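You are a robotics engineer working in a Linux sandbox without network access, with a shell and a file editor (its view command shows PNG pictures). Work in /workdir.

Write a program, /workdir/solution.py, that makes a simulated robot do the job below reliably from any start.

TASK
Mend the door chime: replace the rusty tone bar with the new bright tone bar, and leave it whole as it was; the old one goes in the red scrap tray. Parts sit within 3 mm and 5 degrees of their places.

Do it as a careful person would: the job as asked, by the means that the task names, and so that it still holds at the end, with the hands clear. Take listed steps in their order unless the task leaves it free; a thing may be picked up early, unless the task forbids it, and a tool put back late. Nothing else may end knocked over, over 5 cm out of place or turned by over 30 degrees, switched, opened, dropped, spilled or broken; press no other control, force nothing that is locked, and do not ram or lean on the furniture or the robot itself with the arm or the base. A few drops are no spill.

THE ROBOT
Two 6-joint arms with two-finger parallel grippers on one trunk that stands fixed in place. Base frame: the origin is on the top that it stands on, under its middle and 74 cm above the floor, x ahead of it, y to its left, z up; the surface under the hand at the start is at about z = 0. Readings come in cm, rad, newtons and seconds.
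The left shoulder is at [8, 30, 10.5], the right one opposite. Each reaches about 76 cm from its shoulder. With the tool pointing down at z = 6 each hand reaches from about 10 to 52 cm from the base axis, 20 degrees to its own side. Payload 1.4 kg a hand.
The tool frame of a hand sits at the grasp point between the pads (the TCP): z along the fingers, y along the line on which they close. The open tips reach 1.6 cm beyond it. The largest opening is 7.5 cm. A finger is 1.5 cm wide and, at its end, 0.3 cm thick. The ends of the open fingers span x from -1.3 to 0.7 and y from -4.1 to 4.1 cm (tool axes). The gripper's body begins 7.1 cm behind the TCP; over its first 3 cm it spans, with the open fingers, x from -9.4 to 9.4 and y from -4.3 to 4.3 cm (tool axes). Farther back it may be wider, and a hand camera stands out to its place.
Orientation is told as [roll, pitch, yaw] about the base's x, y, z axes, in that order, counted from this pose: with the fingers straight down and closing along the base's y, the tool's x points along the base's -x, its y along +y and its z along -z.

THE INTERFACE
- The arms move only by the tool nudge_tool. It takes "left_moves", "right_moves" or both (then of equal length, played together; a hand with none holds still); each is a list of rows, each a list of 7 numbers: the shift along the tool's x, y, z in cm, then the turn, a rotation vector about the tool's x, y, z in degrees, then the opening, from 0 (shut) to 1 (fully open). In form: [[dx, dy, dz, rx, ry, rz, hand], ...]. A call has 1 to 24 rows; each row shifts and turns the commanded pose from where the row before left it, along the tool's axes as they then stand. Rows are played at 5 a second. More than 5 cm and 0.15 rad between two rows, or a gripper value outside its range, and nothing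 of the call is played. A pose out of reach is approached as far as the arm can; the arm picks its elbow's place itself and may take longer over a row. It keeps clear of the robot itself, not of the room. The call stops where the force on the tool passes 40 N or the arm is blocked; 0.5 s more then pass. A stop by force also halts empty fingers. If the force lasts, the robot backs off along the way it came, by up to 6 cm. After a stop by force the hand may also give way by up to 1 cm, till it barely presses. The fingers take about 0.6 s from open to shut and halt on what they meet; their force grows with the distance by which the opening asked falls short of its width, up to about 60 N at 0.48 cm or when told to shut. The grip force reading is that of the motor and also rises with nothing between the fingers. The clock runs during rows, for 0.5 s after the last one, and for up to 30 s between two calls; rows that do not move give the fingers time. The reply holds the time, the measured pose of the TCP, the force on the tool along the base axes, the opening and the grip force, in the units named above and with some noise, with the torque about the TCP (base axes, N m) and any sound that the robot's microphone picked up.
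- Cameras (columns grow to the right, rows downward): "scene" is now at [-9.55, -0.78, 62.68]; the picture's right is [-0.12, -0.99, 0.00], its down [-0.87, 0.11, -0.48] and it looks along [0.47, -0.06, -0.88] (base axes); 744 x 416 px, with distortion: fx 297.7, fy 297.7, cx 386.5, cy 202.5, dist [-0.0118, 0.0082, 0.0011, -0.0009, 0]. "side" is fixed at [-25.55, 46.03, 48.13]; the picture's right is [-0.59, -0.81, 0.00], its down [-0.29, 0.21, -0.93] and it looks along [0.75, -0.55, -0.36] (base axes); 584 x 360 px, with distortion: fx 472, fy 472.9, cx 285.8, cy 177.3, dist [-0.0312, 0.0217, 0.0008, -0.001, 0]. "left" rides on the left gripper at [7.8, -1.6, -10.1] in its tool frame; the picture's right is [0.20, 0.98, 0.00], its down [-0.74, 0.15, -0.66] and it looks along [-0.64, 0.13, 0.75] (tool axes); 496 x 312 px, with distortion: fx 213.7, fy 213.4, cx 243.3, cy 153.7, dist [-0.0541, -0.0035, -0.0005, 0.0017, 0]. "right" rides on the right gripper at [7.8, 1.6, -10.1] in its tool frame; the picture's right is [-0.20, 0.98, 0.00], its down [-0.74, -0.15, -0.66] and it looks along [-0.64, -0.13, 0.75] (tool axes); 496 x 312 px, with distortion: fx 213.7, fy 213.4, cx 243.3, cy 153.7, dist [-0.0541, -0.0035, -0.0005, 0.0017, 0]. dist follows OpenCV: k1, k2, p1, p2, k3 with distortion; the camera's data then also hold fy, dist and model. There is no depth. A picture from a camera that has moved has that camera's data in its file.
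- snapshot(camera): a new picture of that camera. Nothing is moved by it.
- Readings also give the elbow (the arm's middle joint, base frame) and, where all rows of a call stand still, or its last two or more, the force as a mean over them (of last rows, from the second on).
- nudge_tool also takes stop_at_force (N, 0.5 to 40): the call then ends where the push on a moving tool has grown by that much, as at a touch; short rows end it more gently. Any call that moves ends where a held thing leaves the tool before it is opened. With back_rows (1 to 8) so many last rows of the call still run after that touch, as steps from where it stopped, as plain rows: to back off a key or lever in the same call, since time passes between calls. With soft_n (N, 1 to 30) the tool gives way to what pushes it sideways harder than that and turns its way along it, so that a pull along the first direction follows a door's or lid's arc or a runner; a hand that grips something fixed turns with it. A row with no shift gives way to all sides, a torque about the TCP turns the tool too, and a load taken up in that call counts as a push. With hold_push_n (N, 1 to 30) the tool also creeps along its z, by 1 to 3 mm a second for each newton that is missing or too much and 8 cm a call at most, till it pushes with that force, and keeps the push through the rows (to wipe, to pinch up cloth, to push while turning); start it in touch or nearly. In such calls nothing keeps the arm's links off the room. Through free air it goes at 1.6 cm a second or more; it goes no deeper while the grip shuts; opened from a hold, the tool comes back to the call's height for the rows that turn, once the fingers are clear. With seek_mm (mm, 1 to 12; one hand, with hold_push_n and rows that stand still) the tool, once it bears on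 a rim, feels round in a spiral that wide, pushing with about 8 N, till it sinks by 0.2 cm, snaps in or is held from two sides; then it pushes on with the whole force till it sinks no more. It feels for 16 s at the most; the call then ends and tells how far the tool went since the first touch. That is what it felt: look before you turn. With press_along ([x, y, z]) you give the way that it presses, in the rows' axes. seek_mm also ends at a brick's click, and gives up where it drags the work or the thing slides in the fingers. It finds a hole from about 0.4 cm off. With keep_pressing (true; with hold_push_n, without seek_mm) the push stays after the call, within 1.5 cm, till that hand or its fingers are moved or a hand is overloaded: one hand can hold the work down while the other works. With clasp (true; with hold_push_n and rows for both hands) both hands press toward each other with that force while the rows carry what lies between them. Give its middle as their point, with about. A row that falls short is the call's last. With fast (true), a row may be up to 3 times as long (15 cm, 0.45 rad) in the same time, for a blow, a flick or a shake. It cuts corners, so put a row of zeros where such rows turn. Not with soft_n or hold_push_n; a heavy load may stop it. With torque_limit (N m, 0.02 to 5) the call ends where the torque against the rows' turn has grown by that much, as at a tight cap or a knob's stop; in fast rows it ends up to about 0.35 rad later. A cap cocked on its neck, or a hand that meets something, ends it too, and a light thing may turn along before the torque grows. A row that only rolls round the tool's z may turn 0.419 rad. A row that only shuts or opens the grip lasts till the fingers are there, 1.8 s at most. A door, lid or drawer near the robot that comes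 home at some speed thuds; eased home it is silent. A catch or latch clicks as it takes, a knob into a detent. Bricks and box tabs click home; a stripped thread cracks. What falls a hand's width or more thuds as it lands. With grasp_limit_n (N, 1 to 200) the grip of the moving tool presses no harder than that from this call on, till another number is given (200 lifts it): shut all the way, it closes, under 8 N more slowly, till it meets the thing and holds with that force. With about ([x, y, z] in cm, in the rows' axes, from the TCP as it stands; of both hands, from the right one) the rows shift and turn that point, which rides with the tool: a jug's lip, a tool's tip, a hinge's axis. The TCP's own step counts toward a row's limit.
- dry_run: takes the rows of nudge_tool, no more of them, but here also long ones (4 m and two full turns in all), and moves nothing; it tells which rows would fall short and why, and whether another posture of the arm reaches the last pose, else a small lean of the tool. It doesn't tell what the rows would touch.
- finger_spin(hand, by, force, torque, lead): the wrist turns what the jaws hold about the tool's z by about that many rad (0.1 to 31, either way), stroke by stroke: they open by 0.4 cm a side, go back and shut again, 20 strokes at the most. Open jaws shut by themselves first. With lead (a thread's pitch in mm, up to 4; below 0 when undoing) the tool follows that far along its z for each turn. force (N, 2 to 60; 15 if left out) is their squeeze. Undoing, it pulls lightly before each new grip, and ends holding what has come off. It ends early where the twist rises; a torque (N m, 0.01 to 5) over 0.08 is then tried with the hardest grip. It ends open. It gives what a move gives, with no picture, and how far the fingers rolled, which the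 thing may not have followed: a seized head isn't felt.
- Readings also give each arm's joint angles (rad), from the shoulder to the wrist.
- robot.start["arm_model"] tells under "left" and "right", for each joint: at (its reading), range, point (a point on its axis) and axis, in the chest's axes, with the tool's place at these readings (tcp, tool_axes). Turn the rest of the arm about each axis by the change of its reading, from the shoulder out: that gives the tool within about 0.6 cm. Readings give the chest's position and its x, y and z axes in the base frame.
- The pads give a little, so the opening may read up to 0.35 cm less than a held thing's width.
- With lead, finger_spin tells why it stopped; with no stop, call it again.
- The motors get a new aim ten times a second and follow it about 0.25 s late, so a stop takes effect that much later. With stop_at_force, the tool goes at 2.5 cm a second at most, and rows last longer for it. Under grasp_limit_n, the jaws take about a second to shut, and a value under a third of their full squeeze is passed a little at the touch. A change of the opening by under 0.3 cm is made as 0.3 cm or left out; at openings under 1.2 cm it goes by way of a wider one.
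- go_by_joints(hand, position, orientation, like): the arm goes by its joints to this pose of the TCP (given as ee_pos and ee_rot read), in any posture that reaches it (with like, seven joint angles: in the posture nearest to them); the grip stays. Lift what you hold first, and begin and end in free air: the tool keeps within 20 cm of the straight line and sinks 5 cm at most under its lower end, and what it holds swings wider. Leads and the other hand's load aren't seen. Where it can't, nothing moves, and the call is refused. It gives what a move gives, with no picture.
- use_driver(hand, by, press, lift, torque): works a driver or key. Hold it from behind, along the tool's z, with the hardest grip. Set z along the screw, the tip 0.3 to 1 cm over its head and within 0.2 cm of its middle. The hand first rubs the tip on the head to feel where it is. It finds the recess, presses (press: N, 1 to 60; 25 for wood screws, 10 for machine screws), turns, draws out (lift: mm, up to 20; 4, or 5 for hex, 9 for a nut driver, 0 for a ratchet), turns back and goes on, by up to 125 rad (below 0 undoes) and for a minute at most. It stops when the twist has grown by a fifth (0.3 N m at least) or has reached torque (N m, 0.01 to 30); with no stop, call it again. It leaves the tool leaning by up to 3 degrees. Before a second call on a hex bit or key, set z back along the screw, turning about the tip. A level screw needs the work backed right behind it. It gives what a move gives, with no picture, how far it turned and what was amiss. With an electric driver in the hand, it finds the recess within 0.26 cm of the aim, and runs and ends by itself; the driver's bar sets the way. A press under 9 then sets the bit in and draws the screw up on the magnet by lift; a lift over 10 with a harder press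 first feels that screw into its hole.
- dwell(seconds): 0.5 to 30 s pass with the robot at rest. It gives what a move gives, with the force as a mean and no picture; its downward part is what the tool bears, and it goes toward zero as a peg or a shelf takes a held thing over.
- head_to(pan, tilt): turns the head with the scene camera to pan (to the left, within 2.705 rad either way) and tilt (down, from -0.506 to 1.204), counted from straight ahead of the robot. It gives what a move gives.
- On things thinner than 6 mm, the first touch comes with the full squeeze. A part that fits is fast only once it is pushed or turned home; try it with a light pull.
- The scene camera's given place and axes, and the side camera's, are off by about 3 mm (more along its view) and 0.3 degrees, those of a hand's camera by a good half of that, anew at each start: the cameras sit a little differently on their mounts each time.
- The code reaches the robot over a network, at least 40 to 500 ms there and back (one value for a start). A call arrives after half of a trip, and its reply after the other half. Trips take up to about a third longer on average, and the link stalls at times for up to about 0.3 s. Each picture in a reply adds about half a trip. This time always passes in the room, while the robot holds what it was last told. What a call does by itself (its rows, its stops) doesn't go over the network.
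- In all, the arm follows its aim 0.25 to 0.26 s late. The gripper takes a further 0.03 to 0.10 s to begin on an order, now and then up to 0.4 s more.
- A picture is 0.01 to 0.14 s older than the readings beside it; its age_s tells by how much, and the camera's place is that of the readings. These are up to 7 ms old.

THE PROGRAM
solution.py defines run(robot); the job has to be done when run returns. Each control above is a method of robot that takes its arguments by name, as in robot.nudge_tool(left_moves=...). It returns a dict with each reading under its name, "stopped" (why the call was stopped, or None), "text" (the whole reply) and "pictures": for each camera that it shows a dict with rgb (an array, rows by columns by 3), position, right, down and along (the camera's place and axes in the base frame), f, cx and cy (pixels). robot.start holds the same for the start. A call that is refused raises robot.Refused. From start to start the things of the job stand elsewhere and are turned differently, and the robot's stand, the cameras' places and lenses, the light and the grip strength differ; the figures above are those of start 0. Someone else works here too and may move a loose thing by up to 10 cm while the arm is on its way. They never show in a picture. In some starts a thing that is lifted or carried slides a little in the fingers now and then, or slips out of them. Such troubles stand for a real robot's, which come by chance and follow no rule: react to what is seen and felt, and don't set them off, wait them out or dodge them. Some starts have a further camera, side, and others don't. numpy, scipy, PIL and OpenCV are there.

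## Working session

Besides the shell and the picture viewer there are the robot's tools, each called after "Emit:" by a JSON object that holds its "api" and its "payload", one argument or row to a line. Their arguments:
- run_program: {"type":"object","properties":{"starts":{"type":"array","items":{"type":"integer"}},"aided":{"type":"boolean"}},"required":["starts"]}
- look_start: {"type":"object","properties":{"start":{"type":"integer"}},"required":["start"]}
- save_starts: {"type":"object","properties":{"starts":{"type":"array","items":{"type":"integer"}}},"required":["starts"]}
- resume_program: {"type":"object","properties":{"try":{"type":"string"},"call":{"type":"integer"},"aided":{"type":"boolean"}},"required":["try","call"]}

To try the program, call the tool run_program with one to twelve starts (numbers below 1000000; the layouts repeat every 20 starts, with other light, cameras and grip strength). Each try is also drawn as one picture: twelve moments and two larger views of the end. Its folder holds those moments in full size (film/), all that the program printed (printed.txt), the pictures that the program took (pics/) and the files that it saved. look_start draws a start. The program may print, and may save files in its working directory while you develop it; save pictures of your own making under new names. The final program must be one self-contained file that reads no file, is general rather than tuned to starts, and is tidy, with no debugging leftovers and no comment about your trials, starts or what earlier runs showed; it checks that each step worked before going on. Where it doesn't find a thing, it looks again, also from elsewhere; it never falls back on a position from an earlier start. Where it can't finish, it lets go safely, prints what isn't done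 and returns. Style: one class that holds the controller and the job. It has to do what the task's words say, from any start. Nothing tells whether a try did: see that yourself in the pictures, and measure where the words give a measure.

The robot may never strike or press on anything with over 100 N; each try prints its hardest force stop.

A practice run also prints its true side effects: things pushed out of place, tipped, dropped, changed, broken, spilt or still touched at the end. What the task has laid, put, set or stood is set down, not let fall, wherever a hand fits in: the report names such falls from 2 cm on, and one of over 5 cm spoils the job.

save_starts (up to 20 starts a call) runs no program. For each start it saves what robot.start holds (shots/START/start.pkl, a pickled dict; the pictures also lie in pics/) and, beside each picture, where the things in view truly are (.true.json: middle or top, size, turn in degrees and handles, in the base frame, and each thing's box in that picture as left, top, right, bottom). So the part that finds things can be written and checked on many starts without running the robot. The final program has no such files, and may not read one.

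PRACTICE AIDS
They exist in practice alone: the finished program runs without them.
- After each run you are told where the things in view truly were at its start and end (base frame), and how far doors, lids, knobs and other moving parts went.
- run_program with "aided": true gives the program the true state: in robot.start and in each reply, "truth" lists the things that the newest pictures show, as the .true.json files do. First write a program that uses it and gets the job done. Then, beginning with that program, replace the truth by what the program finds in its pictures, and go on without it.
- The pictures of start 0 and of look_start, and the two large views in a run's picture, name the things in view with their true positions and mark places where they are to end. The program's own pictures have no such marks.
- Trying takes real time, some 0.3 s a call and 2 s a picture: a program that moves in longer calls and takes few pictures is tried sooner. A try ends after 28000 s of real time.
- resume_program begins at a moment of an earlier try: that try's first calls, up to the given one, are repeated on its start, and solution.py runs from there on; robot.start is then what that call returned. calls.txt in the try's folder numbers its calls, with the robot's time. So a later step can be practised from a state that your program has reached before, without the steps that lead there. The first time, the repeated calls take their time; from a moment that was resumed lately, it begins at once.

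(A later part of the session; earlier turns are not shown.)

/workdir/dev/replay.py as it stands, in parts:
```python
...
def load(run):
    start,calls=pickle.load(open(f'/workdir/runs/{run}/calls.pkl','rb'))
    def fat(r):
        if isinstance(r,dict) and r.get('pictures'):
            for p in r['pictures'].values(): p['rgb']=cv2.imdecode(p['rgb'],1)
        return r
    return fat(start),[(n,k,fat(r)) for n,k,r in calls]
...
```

```bash
cd /workdir && awk '($1>=40 && $1<=58) || $1>=84' runs/016_start22/log.txt | grep -v "^  File\|^    " | cut -c1-175 | awk '!/ see keeper/ || $6>0.6' | head -70; python3 - <<'E'
import sys,pickle; sys.path.insert(0,'/workdir/dev'); from replay import *
s,c=load('016_start22')
for n in range(90,101):
    r=c[n-1][2]; print(n,[l for l in r['text'].split('\n') if 'reach' in l or 'allow' in l], r['left_joint angles'])
E
```

```text
 40  51.4 look left sc 0.55 sup 89 x [-0.43 0.45 0.51][-1.8 2.3 0.4] g [1.1 1.2 1.2]
 41  53.9 move l tip [-7.27 14.50 4.95] lead [-0.02 -0.19 0.04] F [-0.5 1.4 0.1] w 0.00 off [0.02 0.19 -0.05]
 42  53.9 look left sc 0.56 sup 90 x [-0.05 -0.17 -0.16][0.2 -0.1 0.0] g [0.9 1.0 0.9]
 43  55.6 move l tip [-7.27 13.30 2.78] lead [-0.04 -0.02 -0.26] F [0.4 -0.2 0.5] w 0.00 off [0.03 -0.00 0.28]
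 44  56.5 settled l tip [-7.30 13.32 2.52] lead [-0.04 -0.05 -0.25] F [-0.5 0.0 0.8] w 0.00 off [0.00 0.02 0.02]
 45  57.8 push l tip [-7.17 13.14 2.25] lead [-0.16 0.12 -0.67] F [-0.1 -0.2 0.1] w 0.00 -0.6 0.1
 46  59.1 push l tip [-7.00 12.80 2.24] lead [-0.37 0.53 -1.33] F [1.4 0.3 4.2] w 0.00 1.1 4.2
 47  60.4 push l tip [-6.91 12.72 2.20] lead [-0.60 0.84 -1.97] F [-0.7 1.8 5.4] w 0.00 0.1 5.4
 48  61.6 push l tip [-6.83 12.50 2.16] lead [-0.87 1.33 -2.63] F [-0.7 3.7 6.3] w 0.00 1.7 6.3
 49  62.9 push l tip [-6.78 12.40 2.12] lead [-1.16 1.82 -3.29] F [-2.2 4.7 10.9] w 0.00 0.3 10.9
 50  64.3 push l tip [-6.73 12.28 2.09] lead [-1.47 2.36 -3.95] F [-2.0 5.0 12.4] w 0.00 1.4 12.4
 51  65.6 push l tip [-6.71 12.30 2.05] lead [-1.76 2.83 -4.62] F [-0.7 5.6 14.6] w 0.00 1.3 14.6
 52  66.8 push l tip [-6.73 12.30 2.03] lead [-2.03 3.32 -5.30] F [-0.5 5.3 17.1] w 0.00 1.2 17.1
 53  68.1 push l tip [-6.71 12.28 2.01] lead [-2.31 3.83 -5.74] F [-1.1 6.9 18.5] w 0.00 0.7 18.5
 54  69.4 push l tip [-6.70 12.30 1.99] lead [-2.61 4.32 -6.02] F [-2.7 6.3 20.7] w 0.00 0.5 20.7
 55  70.7 pull r tip [-4.01 4.00 4.30] lead [-0.01 0.03 0.49] F [0.6 1.8 -5.5] w 1.48 -5.5 20.7
 56  71.9 pull r tip [-4.02 3.96 4.35] lead [-0.02 0.06 1.15] F [-0.9 1.0 -8.9] w 1.48 -8.9 20.0
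 57   HEARD pop
 57  73.2 pull r tip [-3.85 4.14 6.02] lead [-0.13 -0.08 0.15] F [0.1 0.0 -0.5] w 1.48 -0.5 21.1
 58  74.1 move r tip [-3.88 4.05 6.02] lead [-0.11 -0.07 -0.01] F [0.4 -0.4 -0.8] w 1.48 thing [-3.88 4.07 5.66][0.1 -0.2 -0.0] off [0.11 0.07 0.00]
 84 108.4 look left sc 0.64 sup 94 x [-0.03 -0.05 -0.06][0.1 -0.0 0.0] g [1.0 1.1 1.1]
 85 111.0 move l tip [-7.30 6.76 5.01] lead [0.01 -0.29 0.00] F [-0.4 0.7 -1.2] w 0.00 off [-0.01 0.27 0.02]
 86 111.0 look left sc 0.59 sup 92 x [-0.00 -0.08 -0.02][0.1 0.0 0.0] g [1.0 1.0 1.0]
 87 112.7 move l tip [-7.21 5.36 2.93] lead [-0.09 0.08 -0.41] F [0.4 -0.9 0.9] w 0.00 off [0.09 -0.11 0.43]
 88 113.6 settled l tip [-7.34 5.47 2.39] lead [-0.03 0.07 -0.26] F [0.8 -1.2 0.0] w 0.00 off [-0.04 -0.01 -0.11]
 89 114.9 push l tip [-7.13 5.29 2.27] lead [-0.23 0.24 -0.83] F [1.0 -0.3 2.1] w 0.00 3.4 2.1
 90 116.2 push l tip [-7.12 5.06 2.19] lead [-0.34 0.54 -1.43] F [-1.9 2.2 3.7] w 0.00 2.7 3.7
 91 117.4 push l tip [-7.08 4.97 2.19] lead [-0.49 0.81 -2.13] F [-0.7 2.5 3.9] w 0.00 3.7 3.9
 92 118.7 push l tip [-6.98 4.87 2.17] lead [-0.71 1.14 -2.81] F [-0.7 0.9 5.8] w 0.00 2.0 5.8
 93 119.9 push l tip [-6.98 4.68 2.12] lead [-0.89 1.60 -3.45] F [-1.2 5.4 9.4] w 0.00 1.8 9.4
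 94 121.2 push l tip [-6.93 4.64 2.10] lead [-1.11 2.01 -4.13] F [-0.7 1.9 9.8] w 0.00 2.5 9.8
 95 122.6 push l tip [-6.87 3.18 2.02] lead [-1.39 3.81 -4.71] F [-1.7 1.2 8.7] w 0.00 2.6 8.7
 96 124.2 push l tip [-6.67 3.36 1.98] lead [-1.82 4.73 -5.38] F [-0.2 -1.1 11.2] w 0.00 1.1 11.2
 97 125.9 push l tip [-6.77 3.47 1.88] lead [-2.05 5.64 -6.00] F [0.2 1.5 11.0] w 0.00 1.3 11.0
 98 127.6 push l tip [-6.79 3.48 1.85] lead [-2.30 6.59 -6.66] F [0.4 -1.4 13.6] w 0.00 3.1 13.6
 99 129.2 push l tip [-6.67 3.58 1.83] lead [-2.69 7.44 -7.34] F [-0.4 -0.1 15.8] w 0.00 2.9 15.8
100   STOP stopped in row 4 (left hand): the arm was blocked (hand on something outside); the commanded pose is now the measured one
Traceback (most recent call last):
RuntimeError: the left hand was stopped
90 ["left joints allow a turn about the tool's z of: [3.142, -0.873]"] [1.0, 0.443, 0.0, 1.745, 0.436, 1.538, 1.058]
91 ["left joints allow a turn about the tool's z of: [1.047, -0.873]"] [1.0, 0.445, 0.0, 1.745, 0.435, 1.538, 1.065]
92 ["left joints allow a turn about the tool's z of: [0.873, -0.873]"] [1.0, 0.45, 0.0, 1.738, 0.436, 1.538, 1.065]
93 ["left joints allow a turn about the tool's z of: [0.698, -0.873]"] [1.0, 0.454, 0.0, 1.738, 0.428, 1.536, 1.063]
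94 ["left joints allow a turn about the tool's z of: [0.524, -0.873]"] [0.998, 0.456, 0.0, 1.738, 0.424, 1.532, 1.063]
95 ["left joints allow a turn about the tool's z of: [0.524, -0.873]"] [1.009, 0.478, 0.0, 1.728, 0.372, 1.52, 1.075]
96 ["left joints allow a turn about the tool's z of: [0.524, -0.873]"] [1.005, 0.48, 0.0, 1.724, 0.38, 1.525, 1.075]
97 ["left joints allow a turn about the tool's z of: [0.524, -0.873]"] [1.009, 0.485, 0.0, 1.712, 0.401, 1.532, 1.075]
98 ["left joints allow a turn about the tool's z of: [0.524, -0.873]"] [1.011, 0.48, 0.0, 1.724, 0.389, 1.534, 1.077]
99 ["left joints allow a turn about the tool's z of: [0.524, -0.873]"] [1.007, 0.482, 0.0, 1.723, 0.391, 1.536, 1.075]
100 ["left joints allow a turn about the tool's z of: [3.142, -0.873]"] [1.009, 0.478, 0.0, 1.719, 0.361, 1.513, 1.087]
```

```bash
cd /workdir; wc -l src/* dev/*.py dev/*.sh; cat src/a_geom.py src/b_model.py
```

```text
    67 src/a_geom.py
   129 src/b_model.py
   323 src/c_vision.py
   735 src/d_job.py
    48 dev/ba.py
    44 dev/base.py
    15 dev/draw.py
    29 dev/e1.py
    26 dev/e2.py
    42 dev/e3.py
    14 dev/edit.py
    29 dev/err.py
    23 dev/exp_gap.py
    25 dev/exp_keeper.py
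    44 dev/fing.py
     9 dev/forces.py
    11 dev/gap.py
    50 dev/hook.py
    28 dev/kin.py
    40 dev/m1.py
    26 dev/m2.py
    18 dev/model0.py
    10 dev/mont.py
    38 dev/replay.py
    15 dev/sol.py
    12 dev/t1.py
    21 dev/t2.py
    18 dev/t3.py
    17 dev/t5.py
    17 dev/t6.py
   166 dev/vis0.py
     5 dev/z1.py
    17 dev/z2.py
    14 dev/z3.py
     1 dev/build.sh
  2126 total
"""Mend the door chime: cover off, keepers off, rusty bar to the scrap tray, then all back with the bright bar.

Lengths are in cm, poses are 4 x 4 matrices in the base frame. Things are found by fitting the edges of simple
solid models to the pictures; the same fits keep correcting the arms' readings.
"""
from itertools import product
from types import SimpleNamespace as Record

import cv2
import numpy as np
from numpy.linalg import inv, norm
from scipy.optimize import linprog
from scipy.spatial.transform import Rotation

# ------------------------------------------------------------------------------------------------ geometry

FINGERS_DOWN = np.diag([-1.0, 1.0, -1.0])


def pose(position=(0, 0, 0), axes=None):
    T = np.eye(4)
    T[:3, 3] = position
    if axes is not None:
        T[:3, :3] = axes
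    return T


def flat_pose(position=(0, 0, 0), yaw=0.0):
    return pose(position, Rotation.from_euler("z", yaw).as_matrix())


def yaw_of(T):
    """Heading of a thing, told by its long (y) axis."""
    return np.arctan2(-T[0, 1], T[1, 1])


def lean_of(T):
    """Angle in degrees between a thing's z axis and the vertical."""
    return np.degrees(np.arccos(np.clip(T[2, 2], -1, 1)))


def raised(T, height):
    return pose((0, 0, height)) @ T


def apply(T, points):
    return np.asarray(points, float) @ T[:3, :3].T + T[:3, 3]


def twist(x):
    """The pose for a shift x[:3] and a rotation vector x[3:]."""
    return pose(x[:3], Rotation.from_rotvec(x[3:]).as_matrix())


def untwist(T):
    return np.r_[T[:3, 3], Rotation.from_matrix(T[:3, :3]).as_rotvec()]


def between(A, B, share):
    turn = Rotation.from_matrix(B[:3, :3] @ A[:3, :3].T).as_rotvec()
    return pose(A[:3, 3] + share * (B - A)[:3, 3], Rotation.from_rotvec(share * turn).as_matrix() @ A[:3, :3])


def spread(shifts, degrees):
    """Covariance of a twist from its standard deviations."""
    return np.diag(np.r_[shifts, np.radians(degrees)] ** 2)


# -------------------------------------------------------------------------------------------------- models

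TABLE, WOOD, SLATE, CREAM = (70, 100, 140), (165, 132, 82), (62, 74, 72), (175, 175, 163)
WHITE, RUBBER, BRASS, RUST = (195, 195, 200), (42, 42, 46), (125, 88, 18), (105, 55, 28)
STEEL, ZINC, RED, LABEL = (185, 188, 210), (125, 125, 130), (160, 28, 38), (185, 180, 150)


def block(half_x, half_y, z, colour, at=(0, 0), top=1.0, foot=0.0, shiny=False):
    """A box; top and foot weigh its upper edges and, where a side is in view, its lower ones.

    A shiny solid may show lighter or darker than what lies behind it.
    """
    return Record(low=np.array([at[0] - half_x, at[1] - half_y, z[0]], float), radius=0.0, top=top, foot=foot,
                  high=np.array([at[0] + half_x, at[1] + half_y, z[1]], float), colour=np.array(colour, float),
                  shiny=shiny)


def post(radius, z, colour, at=(0, 0), top=1.0, foot=0.0, shiny=False):
    """An upright cylinder; one of no height stands for a hole."""
    solid = block(radius, radius, z, colour, at, top, foot, shiny)
    solid.radius = radius
    return solid


def shifted(body, by):
    return [Record(**{**vars(solid), "low": solid.low + by, "high": solid.high + by}) for solid in body]


def corners(solid):
    return np.array(list(product(*zip(solid.low, solid.high))))


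BOARD_TOP, PLATE_TOP, BASE_TOP, BAR_SEAT, PIN_TOP = 1.2, 1.9, 2.5, 3.6, 5.05
BAR_THICKNESS, BAR_X, PIN_Y, COVER_SEAT, COVER_ROOF, TRAY_FLOOR = 0.3, -4.0, 4.0, 2.0, 4.2, 0.3
KEEPER_SEAT, KEEPER_MIDDLE, RESTS = BAR_SEAT + BAR_THICKNESS, np.array([0, 0, 0.75]), (-2.5, -25.5, 2.0)

# The repair board and the chime that stands on it. Their origin is on the table under the chime's middle, with y
# along the bars.
BOARD = [
    block(60, 90, (-1, 0), TABLE, top=0),
    block(13.2, 34.9, (0, BOARD_TOP), WOOD, (4, 0), top=0.5),
    *(block(2.45, 0.35, (BOARD_TOP, RESTS[2]), WOOD, (RESTS[0], RESTS[1] + y), top=0) for y in (-2.2, 2.2)),
    block(1.0, 6.0, (BOARD_TOP, BOARD_TOP + 0.01), LABEL, (-7.85, -26.5), top=0),
]
CHIME = [
    block(6.0, 9.47, (PLATE_TOP, BASE_TOP), CREAM),
    block(8.5, 14.5, (BOARD_TOP, PLATE_TOP), SLATE),
    block(2.5, 0.9, (PLATE_TOP, 2.8), BRASS, (0, -12.6), top=0.2),
    post(0.5, (2.8, 3.3), WHITE, (0, -12.6), top=0),
    block(1.3, 2.8, (BASE_TOP, 5.0), ZINC, top=0),
    block(1.1, 8.0, (BAR_SEAT, KEEPER_SEAT), BRASS, (-BAR_X, 0)),
    *(post(0.78, (KEEPER_SEAT, 5.3), RUBBER, (-BAR_X, y), top=0.3) for y in (-PIN_Y, PIN_Y)),
    *(post(0.3, (BASE_TOP, PIN_TOP), ZINC, (BAR_X, y), top=0) for y in (-PIN_Y, PIN_Y)),
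]

# The loose things, each with its origin in the middle of its underside.
COVER = [
    block(6.43, 9.92, (0, COVER_ROOF), WHITE, top=0.4),
    block(1.8, 6.9, (COVER_ROOF, 5.6), WHITE, top=0),
    block(0.3, 6.0, (5.6, 5.62), BRASS),
    *(block(0.12, 8.5, (COVER_ROOF, COVER_ROOF + 0.01), RUBBER, (side * (2.8 + 0.8 * i), 0))
      for side in (-1, 1) for i in range(4)),
]
KEEPER = [post(0.78, (0, 1.4), RUBBER, foot=0.7)]
BAR_HOLES = [post(0.38, (BAR_THICKNESS, BAR_THICKNESS + 0.01), RUBBER, (0, y), top=0.4, shiny=True)
             for y in (-PIN_Y, PIN_Y)]
RUSTY_BAR = [block(1.1, 6.75, (0, BAR_THICKNESS), RUST, foot=0.6), *BAR_HOLES]
BRIGHT_BAR = [block(1.1, 6.75, (0, BAR_THICKNESS), STEEL, shiny=True), *BAR_HOLES]
TRAY = [
    block(5.5, 8.5, (0, TRAY_FLOOR), RED, top=0),
    *(block(0.2, 8.5, (0, 3.0), RED, (x, 0), foot=0.3) for x in (-5.3, 5.3)),
    *(block(5.5, 0.2, (0, 3.0), RED, (0, y), foot=0.3) for y in (-8.3, 8.3)),
]

# The hand, in the tool frame. The finger is the one at +y, measured from its gripping face.
FINGERTIP = np.array([0.2, 0.0, 1.6])
FINGER_EDGES = np.array([[(0.70, 0.31, 1.06), (0.69, 0.64, -0.75)], [(0.69, 0.88, -1.56), (0.67, 2.11, -4.47)],
                         [(-3.90, 0.12, -2.28), (-1.60, -0.02, 0.20)]])
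FINGER_HULL = np.array([(0.7, 0, 1.6), (-0.3, 0, 1.6), (0.7, 0.3, 1.55), (-0.3, 0.3, 1.55), (0.7, 0.5, 0.3),
                        (-1.6, 0, 0.2), (0.7, 0.8, -1), (-3.3, 0.1, -1.7), (0.7, 2.5, -5.3), (0.7, 2.5, -7),
                        (0.7, 0, -7), (-5.0, 0.1, -3.6), (-4.4, 2.5, -6.3), (-9.4, 0.1, -7.4), (-9.4, 2.5, -8)])
PALM_HULL = np.array(list(product((-3, 0.8), (-4.8, 4.8), (-6.4, -9))))
CAMERA_HULL = np.array(list(product((6.5, 9.4), (-3.5, 0, 3.5), (-8.5, -12))))


def fingers(width):
    return [(FINGER_HULL + [0, width / 2, 0]) * [1, side, 1] for side in (-1, 1)]


def hand_points(width):
    """Points of the hand that may meet something first."""
    pairs = np.triu_indices(len(FINGER_HULL))
    return np.vstack([CAMERA_HULL, *((hull[:, None] + hull)[pairs] / 2 for hull in fingers(width))])


def hand_pose(tip, yaw, tilt, lean=0):
    """The tool's pose with its fingertips at tip. Its body leans by tilt degrees to the camera's side and by lean
    degrees to the left of that."""
    axes = Rotation.from_euler("ZXY", [yaw, -np.radians(lean), -np.radians(tilt)]).as_matrix() @ FINGERS_DOWN
    return pose(tip - axes @ FINGERTIP, axes)


def top_level(scene, points, grow=0.0):
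    """The height of the highest solid within grow of each point's place; scene holds (body, pose)."""
    level = np.zeros(points.shape[:-1])
    for body, T in scene:
        back = flat_pose(yaw=-yaw_of(T))
        places = points[..., :2] @ back[:2, :2].T
        for solid in body:
            box = apply(back @ T, corners(solid))
            inside = ((places > box.min(0)[:2] - grow) & (places < box.max(0)[:2] + grow)).all(-1)
            level = np.maximum(level, inside * box[:, 2].max())
    return level


def at_rest(plan, scene, T):
    """How a flat thing with that solid's outline comes to lie on the scene when it is let down at T."""
    half = plan.high[:2]
    rim = np.array(list(product(*(np.linspace(-0.9 * size, 0.9 * size, 2 * int(size) + 1) for size in half), [0])))
    rim = rim[(abs(rim[:, :2]) > half - 1.5).any(1)]
    level = top_level(scene, apply(T, rim), 0.15)
    x, y, z = linprog([0, 0, 1], -rim - [0, 0, 1], -level, bounds=[(-0.5, 0.5), (-0.5, 0.5), (0, None)]).x
    return flat_pose((*T[:2, 3], z), yaw_of(T)) @ twist([0, 0, 0, np.arcsin(y), -np.arcsin(x), 0])


def keeper_pose(middle, bearing, lean):
    """The pose of a keeper whose closed end leans by that many degrees toward the bearing."""
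    return pose(middle, Rotation.from_euler("ZY", [bearing, np.radians(lean)]).as_matrix()) @ pose(-KEEPER_MIDDLE)
```

```bash
cd /workdir; cat src/c_vision.py
```

```text
# -------------------------------------------------------------------------------------------------- vision

def make_view(picture):
    """A picture with its lens data; `camera` is the camera's pose, `free` masks out the robot's own hand."""
    axes = np.array([picture["right"], picture["down"], picture["along"]], float).T
    return Record(rgb=np.asarray(picture["rgb"], np.float32), free=np.ones(picture["rgb"].shape[:2], bool),
                  camera=pose(picture["position"], Rotation.from_matrix(axes).as_matrix()), gain=np.ones(3),
                  focal=np.array([picture["f"], picture.get("fy", picture["f"])]),
                  centre=np.array([picture["cx"], picture["cy"]]),
                  dist=np.array(picture.get("dist", np.zeros(5)), float))


def project(view, points):
    """Pixels of points given in the camera's frame."""
    z = np.maximum(points[..., 2], 0.5)
    x, y = np.clip(points[..., 0] / z, -1.7, 1.7), np.clip(points[..., 1] / z, -1.2, 1.2)
    k1, k2, p1, p2, k3 = view.dist
    r = x * x + y * y
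    radial = 1 + r * (k1 + r * (k2 + r * k3))
    bent = [x * radial + 2 * p1 * x * y + p2 * (r + 2 * x * x), y * radial + p1 * (r + 2 * y * y) + 2 * p2 * x * y]
    return np.stack(bent, -1) * view.focal + view.centre


def rays(view, pixels):
    """Lines of sight, in the camera's frame and scaled to depth 1."""
    K = np.array([[view.focal[0], 0, view.centre[0]], [0, view.focal[1], view.centre[1]], [0, 0, 1]])
    flat = cv2.undistortPoints(np.asarray(pixels, float).reshape(-1, 1, 2), K, view.dist)[:, 0]
    return np.c_[flat, np.ones(len(flat))]


def sample(image, pixels):
    """Values of an image at a two-dimensional array of pixels."""
    pixels = pixels.astype(np.float32)
    return cv2.remap(image, pixels[..., 0], pixels[..., 1], cv2.INTER_LINEAR, borderMode=cv2.BORDER_REPLICATE)


def in_sight(view, pixels, border=3):
    height, width = view.free.shape
    u, v = np.rint(pixels[..., 0]).astype(int), np.rint(pixels[..., 1]).astype(int)
    inside = (u >= border) & (u < width - border) & (v >= border) & (v < height - border)
    return inside & view.free[np.clip(v, 0, height - 1), np.clip(u, 0, width - 1)]


def mask_hand(view, mount, width):
    """Marks the pixels that the camera's own gripper covers."""
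    covered = np.zeros(view.free.shape, np.uint8)
    for hull in [PALM_HULL, *fingers(width)]:
        pixels = np.rint(project(view, apply(inv(mount), hull))).astype(np.int32)
        cv2.fillConvexPoly(covered, cv2.convexHull(pixels), 1)
    view.free = cv2.dilate(covered, np.ones((5, 5), np.uint8)) == 0


def cast(scene, sights):
    """Depth and colour of what each line of sight meets; scene holds (body, pose in the camera's frame)."""
    depth, colour = np.full(len(sights), np.inf), np.full((len(sights), 3), np.nan)
    for body, T in scene:
        eye, ray = inv(T)[:3, 3], sights @ T[:3, :3] + 1e-12
        for solid in body:
            a, b = (solid.low - eye) / ray, (solid.high - eye) / ray
            enter, leave = np.minimum(a, b), np.maximum(a, b)
            if solid.radius:
                off = (eye - (solid.low + solid.high) / 2)[:2]
                square, half = (ray[:, :2] ** 2).sum(1), ray[:, :2] @ off
                gap = half ** 2 - square * (off @ off - solid.radius ** 2)
                root = np.sqrt(np.maximum(gap, 0))
                enter[:, :2] = np.where(gap > 0, (-half - root) / square, np.inf)[:, None]
                leave[:, :2] = ((root - half) / square)[:, None]
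            t = enter.max(1)
            hit = (t > 0) & (t < leave.min(1)) & (t < depth)
            depth[hit] = t[hit]
            colour[hit] = solid.colour * np.where(enter[hit, 2] < t[hit], 0.8, 1.0)[:, None]
    return depth, colour


def segment(a, b, gap, weight):
    """Rows of (point, direction, weight) along a straight edge."""
    a, b = np.array(a, float), np.array(b, float)
    length = norm(b - a)
    count = int(np.clip(round(length / gap), 3, 40))
    share = (np.arange(count)[:, None] + 0.5) / count
    return np.c_[a + share * (b - a), np.tile(np.r_[(b - a) / length, weight], (count, 1))]


def outline(solid, eye, gap):
    """Rows of (point, direction, weight, shiny) along a solid's outline as seen from eye."""
    (x0, y0, z0), (x1, y1, z1) = solid.low, solid.high
    painted = z1 - z0 < 0.05
    rows = []
    if solid.radius:
        middle = (solid.low + solid.high)[:2] / 2
        to_eye = eye[:2] - middle
        for angle in np.linspace(0, 2 * np.pi, 28, endpoint=False):
            out = np.array([np.cos(angle), np.sin(angle)])
            near = to_eye @ out > solid.radius
            upper = to_eye @ out > -0.5 if painted else near != (eye[2] > z1)
            lower = not painted and near != (eye[2] < z0)
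            rows.append([[*(middle + solid.radius * out), z, -out[1], out[0], 0, weight]
                         for z, weight in ((z1, solid.top * upper), (z0, solid.foot * lower))])
        if not painted and norm(to_eye) > 1.2 * solid.radius:
            for side in (-1, 1):
                angle = np.arctan2(to_eye[1], to_eye[0]) + side * np.arccos(solid.radius / norm(to_eye))
                x, y = middle + solid.radius * np.array([np.cos(angle), np.sin(angle)])
                rows.append(segment((x, y, z0), (x, y, z1), gap / 3, solid.top))
    else:
        ring = [(x0, y0), (x1, y0), (x1, y1), (x0, y1), (x0, y0)]
        for i, near in enumerate([eye[1] < y0, eye[0] > x1, eye[1] > y1, eye[0] < x0]):
            z, weight = (z0, solid.foot) if near and not painted and not solid.shiny else (z1, solid.top)
            rows.append(segment((*ring[i], z), (*ring[i + 1], z), gap, weight))
    rows = np.vstack(rows)
    return np.c_[rows, np.full(len(rows), solid.shiny)]


def edge_pixels(view, T, points, directions):
    """Pixels of edge points, and the unit vectors along and across the edge there."""
    pixels = project(view, apply(T, points))
    along = project(view, apply(T, points + 0.01 * directions)) - pixels
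    along /= norm(along, axis=1)[:, None] + 1e-12
    return pixels, along, along[:, ::-1] * [1, -1]


def visible_edges(view, body, T, others, gap_px=7):
    """The edge points of a body that should show, each with the way the colour should change across it."""
    gap = gap_px * max(norm(T[:3, 3]), 12) / view.focal[0]
    rows = np.vstack([outline(solid, inv(T)[:3, 3], gap) for solid in body if solid.top])
    pixels, _, across = edge_pixels(view, T, rows[:, :3], rows[:, 3:6])
    depth = apply(T, rows[:, :3])[:, 2]
    keep = in_sight(view, pixels) & (depth > 2) & (rows[:, 6] > 0)
    rows, pixels, across, depth = rows[keep], pixels[keep], across[keep], depth[keep]
    change = np.zeros((len(rows), 3))
    if len(rows):
        sights = rays(view, np.vstack([pixels, pixels + 0.6 * across, pixels - 0.6 * across]))
        met, colour = cast([(body, T), *others], sights)
        _, one_side, other_side = np.split(colour, 3)
        change, grey = one_side - other_side, one_side + other_side
        hue = change - grey * ((change * grey).sum(1) / (grey * grey).sum(1))[:, None]
        change = np.where((norm(hue, axis=1) > np.maximum(0.65 * norm(change, axis=1), 35))[:, None], hue, change)
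        change = np.where(rows[:, 7:], 50, change) * (met[:len(rows)] > depth - 0.15)[:, None]
    keep = norm(change, axis=1) > 35
    return Record(points=rows[keep, :3], directions=rows[keep, 3:6], weights=rows[keep, 6], shiny=rows[keep, 7] > 0,
                  change=change[keep] / norm(change[keep], axis=1)[:, None])


def contrast(edges, change):
    """How strongly colour changes, given for each edge point along the last axis but one, speak for that edge."""
    return np.where(edges.shiny, 0.8 * norm(change, axis=-1), (change * edges.change).sum(-1))


def edge_offsets(view, edges, T, reach):
    """For each edge point: how many pixels across it the picture's edge lies, and how clear that is (0 to 1)."""
    pixels, along, across = edge_pixels(view, T, edges.points, edges.directions)
    steps = np.arange(-reach - 2.5, reach + 2.6, 0.5)
    lines = pixels[:, None] + steps[None, :, None] * across[:, None]
    colours = sum(sample(view.rgb, lines + shift * along[:, None]) for shift in (-1.2, 0, 1.2)) / 3
    taps = np.arange(-4, 5) * 0.5
    kernel = taps * np.exp(-taps ** 2)
    change = cv2.filter2D(colours, -1, (kernel / (kernel @ taps))[None].astype(np.float32))[:, 4:-4]
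    slope = contrast(edges, change.transpose(1, 0, 2)).T
    steps, middle = steps[5:-5], slope[:, 1:-1]
    peak = (middle > slope[:, :-2]) & (middle >= slope[:, 2:])
    merit = peak * np.sqrt(np.maximum(middle, 0)) * np.exp(-0.5 * (steps / (1.2 * reach)) ** 2)
    best, row = merit.argmax(1), np.arange(len(merit))
    a, b, c = slope[row, best], slope[row, best + 1], slope[row, best + 2]
    found = (merit.max(1) > 0) & (b > 3.5)
    offsets = found * (steps[best] + 0.25 * (a - c) / np.minimum(a - 2 * b + c, -1e-6))
    found &= in_sight(view, pixels + offsets[:, None] * across)
    return pixels, across, offsets, found * np.clip(b / 15, 0, 1)


def refine(view, edges_at, T0, pivot, cov, x=None, reaches=(6, 4, 2.5, 1.5, 1.5)):
    """Fits the pose T0 (camera's frame) to the picture's edges by a twist x about pivot, with prior covariance cov."""
    x = np.zeros(6) if x is None else x.copy()
    rest, prior = inv(pivot) @ T0, inv(cov)
    for turn, reach in enumerate(reaches):
        T = pivot @ twist(x) @ rest
        if turn in (0, 2):
            edges = edges_at(T)
        if len(edges.points) < 6:
            return Record(T=T0, x=np.zeros(6), cov=cov, score=0.0, ends=0.0, support=0.0)
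        pixels, across, offsets, clear = edge_offsets(view, edges, T, reach)
        moved = [project(view, apply(pivot @ twist(x + 1e-4 * unit) @ rest, edges.points)) for unit in np.eye(6)]
        J = ((np.array(moved) - pixels) * across).sum(2).T / 1e-4
        step = np.zeros(6)
        for scale in np.array([0.7, 0.45, 0.3, 0.3]) * reach:
            weights = clear * edges.weights / (1 + ((offsets - J @ step) / scale) ** 2) ** 2 / 0.6 ** 2
            information = J.T @ (J * weights[:, None]) + prior
            step = np.linalg.solve(information, J.T @ (weights * offsets) - prior @ x)
        x += step
    matched = (clear > 0) & (abs(offsets - J @ step) < 1)
    support, crosswise = edges.weights @ matched, edges.weights * edges.directions[:, 0] ** 2
    return Record(T=pivot @ twist(x) @ rest, x=x, cov=inv(information), score=support / edges.weights.sum(),
                  ends=crosswise @ matched / (crosswise.sum() + 0.5), support=support, edges=edges, matched=matched)


def fit(view, body, T0, pivot, cov, others=(), count=1200):
    """Like refine, for a body that may lie well off T0: a random search within cov gives the starting points."""
    def edges_at(T, gap_px=7):
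        return visible_edges(view, body, T, others, gap_px)

    starts = [np.zeros(6)]
    edges = edges_at(T0, 12)
    if len(edges.points) >= 6:
        root, random = np.linalg.cholesky(cov), np.random.default_rng(0)
        points = apply(inv(pivot) @ T0, edges.points)
        across = edge_pixels(view, T0, edges.points, edges.directions)[2]
        draws = random.normal(size=(count, 6))
        for blur, scatter, survivors in ((4, 0.3, 60), (2.5, 0.12, 30), (1.5, 0, 0)):
            image, x = cv2.GaussianBlur(view.rgb, (0, 0), 0.8 * blur), draws @ root.T
            turns = Rotation.from_rotvec(x[:, 3:]).as_matrix()
            pixels = project(view, apply(pivot, points @ turns.transpose(0, 2, 1) + x[:, None, :3]))
            change = sample(image, pixels + blur * across) - sample(image, pixels - blur * across)
            merit = (np.tanh(contrast(edges, change) / 40) * in_sight(view, pixels)) @ edges.weights
            draws = draws[np.argsort(0.004 * (draws ** 2).sum(1) - merit / edges.weights.sum())]
            if survivors:
                draws = np.repeat(draws[:survivors], count // survivors, 0) + scatter * random.normal(size=(count, 6))
        starts += list(draws[:30:10] @ root.T)
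    fits = [refine(view, edges_at, T0, pivot, cov, x) for x in starts]
    return max(fits, key=lambda one: one.score * min(1, one.support / 15) - 0.004 * one.x @ inv(cov) @ one.x)


def finger_edges(width):
    """The outline of both fingers, for finding how a hand camera sits on its mount."""
    rows = np.vstack([segment(*((ends + [0, width / 2, 0]) * [1, side, 1])[::side], 0.25, 1.0)
                      for side in (-1, 1) for ends in FINGER_EDGES])
    return Record(points=rows[:, :3], directions=rows[:, 3:6], weights=4 * rows[:, 6], shiny=False,
                  change=np.full((len(rows), 3), 3 ** -0.5))


def colour_gain(view, scene):
    """How much brighter each colour channel is than in the models."""
    height, width = view.free.shape
    pixels = np.stack(np.meshgrid(np.arange(6, width, 12), np.arange(6, height, 12)), -1)[view.free[6::12, 6::12]]
    depth, expected = cast(scene, rays(view, pixels))
    known = np.isfinite(depth) & (expected[:, 0] >= expected[:, 2] - 10)
    if known.sum() < 20:
        return np.ones(3)
    return np.median((view.rgb[pixels[known, 1], pixels[known, 0]] + 5) / (expected[known] + 5), axis=0)


def likeness(colours, model):
    """From 0 to 1, how well colours fit a model's colour, which may lie in shadow."""
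    off = np.log(colours + 12) - np.log(np.asarray(model) + 12.0)
    shade = off.mean(-1)
    tint = ((off - shade[..., None]) ** 2).sum(-1)
    return np.nan_to_num(np.exp(-tint / (2 * 0.2 ** 2) - (shade + 0.1) ** 2 / (2 * 0.4 ** 2)))


def colour_share(view, colour, points, scene):
    """For each point, from 0 to 1: how much the picture shows that colour there rather than the scene's."""
    points = apply(inv(view.camera), points)
    pixels = project(view, points)
    colours = sample(cv2.GaussianBlur(view.rgb, (0, 0), 0.7), pixels) / view.gain
    behind = cast([(body, inv(view.camera) @ T) for body, T in scene], points.reshape(-1, 3))[1]
    alike = likeness(colours, colour)
    alike /= alike + likeness(colours, behind.reshape(colours.shape)) + 0.15
    return np.where(in_sight(view, pixels) & (points[..., 2] > 2), alike, np.nan)


def sweep(view, plan, scene, middle, radius, count=4):
    """Likely poses, best first, of a thing with that solid's colour and outline resting on the scene near middle."""
    half = (plan.high - plan.low)[:2] / 2
    cell, rim = np.clip(half[0] / 5, 0.2, 0.5), max(0.7, 0.25 * half[0])
    reach = int((norm(half) + 1.4 * rim) / cell) + 1
    axis = np.arange(-int(radius / cell) - reach, int(radius / cell) + reach + 1) * cell
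    places = np.stack(np.meshgrid(middle[0] + axis, middle[1] + axis, indexing="ij"), -1)
    level = top_level(scene, places)
    points = np.dstack([places, level + plan.high[2] * (0.6 if plan.radius else 1)])
    alike = np.nan_to_num(colour_share(view, plan.colour, points, scene), nan=0.25).astype(np.float32)
    u, v = np.meshgrid(*[np.arange(-reach, reach + 1) * cell] * 2, indexing="ij")
    yaws, scores = np.radians([0] if plan.radius else np.arange(-90, 90, 5)), []
    for yaw in yaws:
        a, b = abs(u * np.cos(yaw) + v * np.sin(yaw)), abs(v * np.cos(yaw) - u * np.sin(yaw))
        beyond = np.hypot(a, b) - plan.radius if plan.radius else np.maximum(a - half[0], b - half[1])
        inner, ring = beyond < 0, (beyond > 0.4 * rim) & (beyond < 1.4 * rim)
        scores.append(cv2.filter2D(alike, -1, (inner / inner.sum() - ring / ring.sum()).astype(np.float32)))
    score, best_yaw = np.max(scores, 0), np.argmax(scores, 0)
    score[norm(places - middle[:2], axis=-1) > radius] = -1
    found = []
    while len(found) < count and score.max() > 0.15:
        at = np.unravel_index(score.argmax(), score.shape)
        found.append(flat_pose((*places[at], level[at]), yaws[best_yaw[at]]))
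        score[norm(places - places[at], axis=-1) < max(1.5 * half[0], 0.5 * half[1])] = -1
    return found


# ---------------------------------------------------------------------------------------------- arm model

def forward(model, chest, joints):
    """The tool's pose at these joint readings, its Jacobian in the tool's axes, and each joint's share of sag."""
    T, points, axes = chest, [], []
    for at, point, axis, angle in zip(model["at"], model["point"], model["axis"], joints):
        points.append(apply(T, point))
        axes.append(T[:3, :3] @ axis)
        turn = Rotation.from_rotvec(np.array(axis) * (angle - at)).as_matrix()
        T = T @ pose(point - turn @ point, turn)
    T = T @ pose(model["tcp"], Rotation.from_matrix(np.array(model["tool_axes"]).T).as_matrix())
    swing = np.cross(axes, T[:3, 3] - np.array(points))
    return T, np.c_[swing @ T[:3, :3], axes @ T[:3, :3]].T, -swing[:, 2] / 30


def inverse(model, chest, goal, joints):
    """Joint readings that bring the tool to goal, and by how far (cm, with turns counted in) they miss it."""
    joints, limits = np.array(joints, float), np.array(model["range"], float)
    weights = np.array([1, 1, 1, 20, 20, 20.0])
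    for _ in range(40):
        T, J, _ = forward(model, chest, joints)
        miss, J = untwist(inv(T) @ goal) * weights, J * weights[:, None]
        if norm(miss) < 0.01:
            break
        step = np.linalg.solve(J.T @ J + np.eye(len(joints)), J.T @ miss)
        joints = np.clip(joints + step / max(1, abs(step).max() / 0.4), limits[:, 0], limits[:, 1])
    return joints, norm(miss)


def error_map(model, chest, joints):
    """How joint offsets, sag, a shift of the base, one of the tool and loose play move the tool off its reading."""
    T, J, sag = forward(model, chest, joints)
    return np.c_[J, J * sag, np.r_[T[:3, :3].T, np.zeros((3, 3))], np.eye(6), np.eye(6)]


PLAY = spread((0.06, 0.06, 0.05), (0.12, 0.12, 0.12))
ERROR_PRIOR = np.diag(np.r_[[0.03] * 7, [0.015] * 7, [0.7] * 3, [0.25] * 3, [0.004] * 3, np.sqrt(np.diag(PLAY))] ** 2)
```

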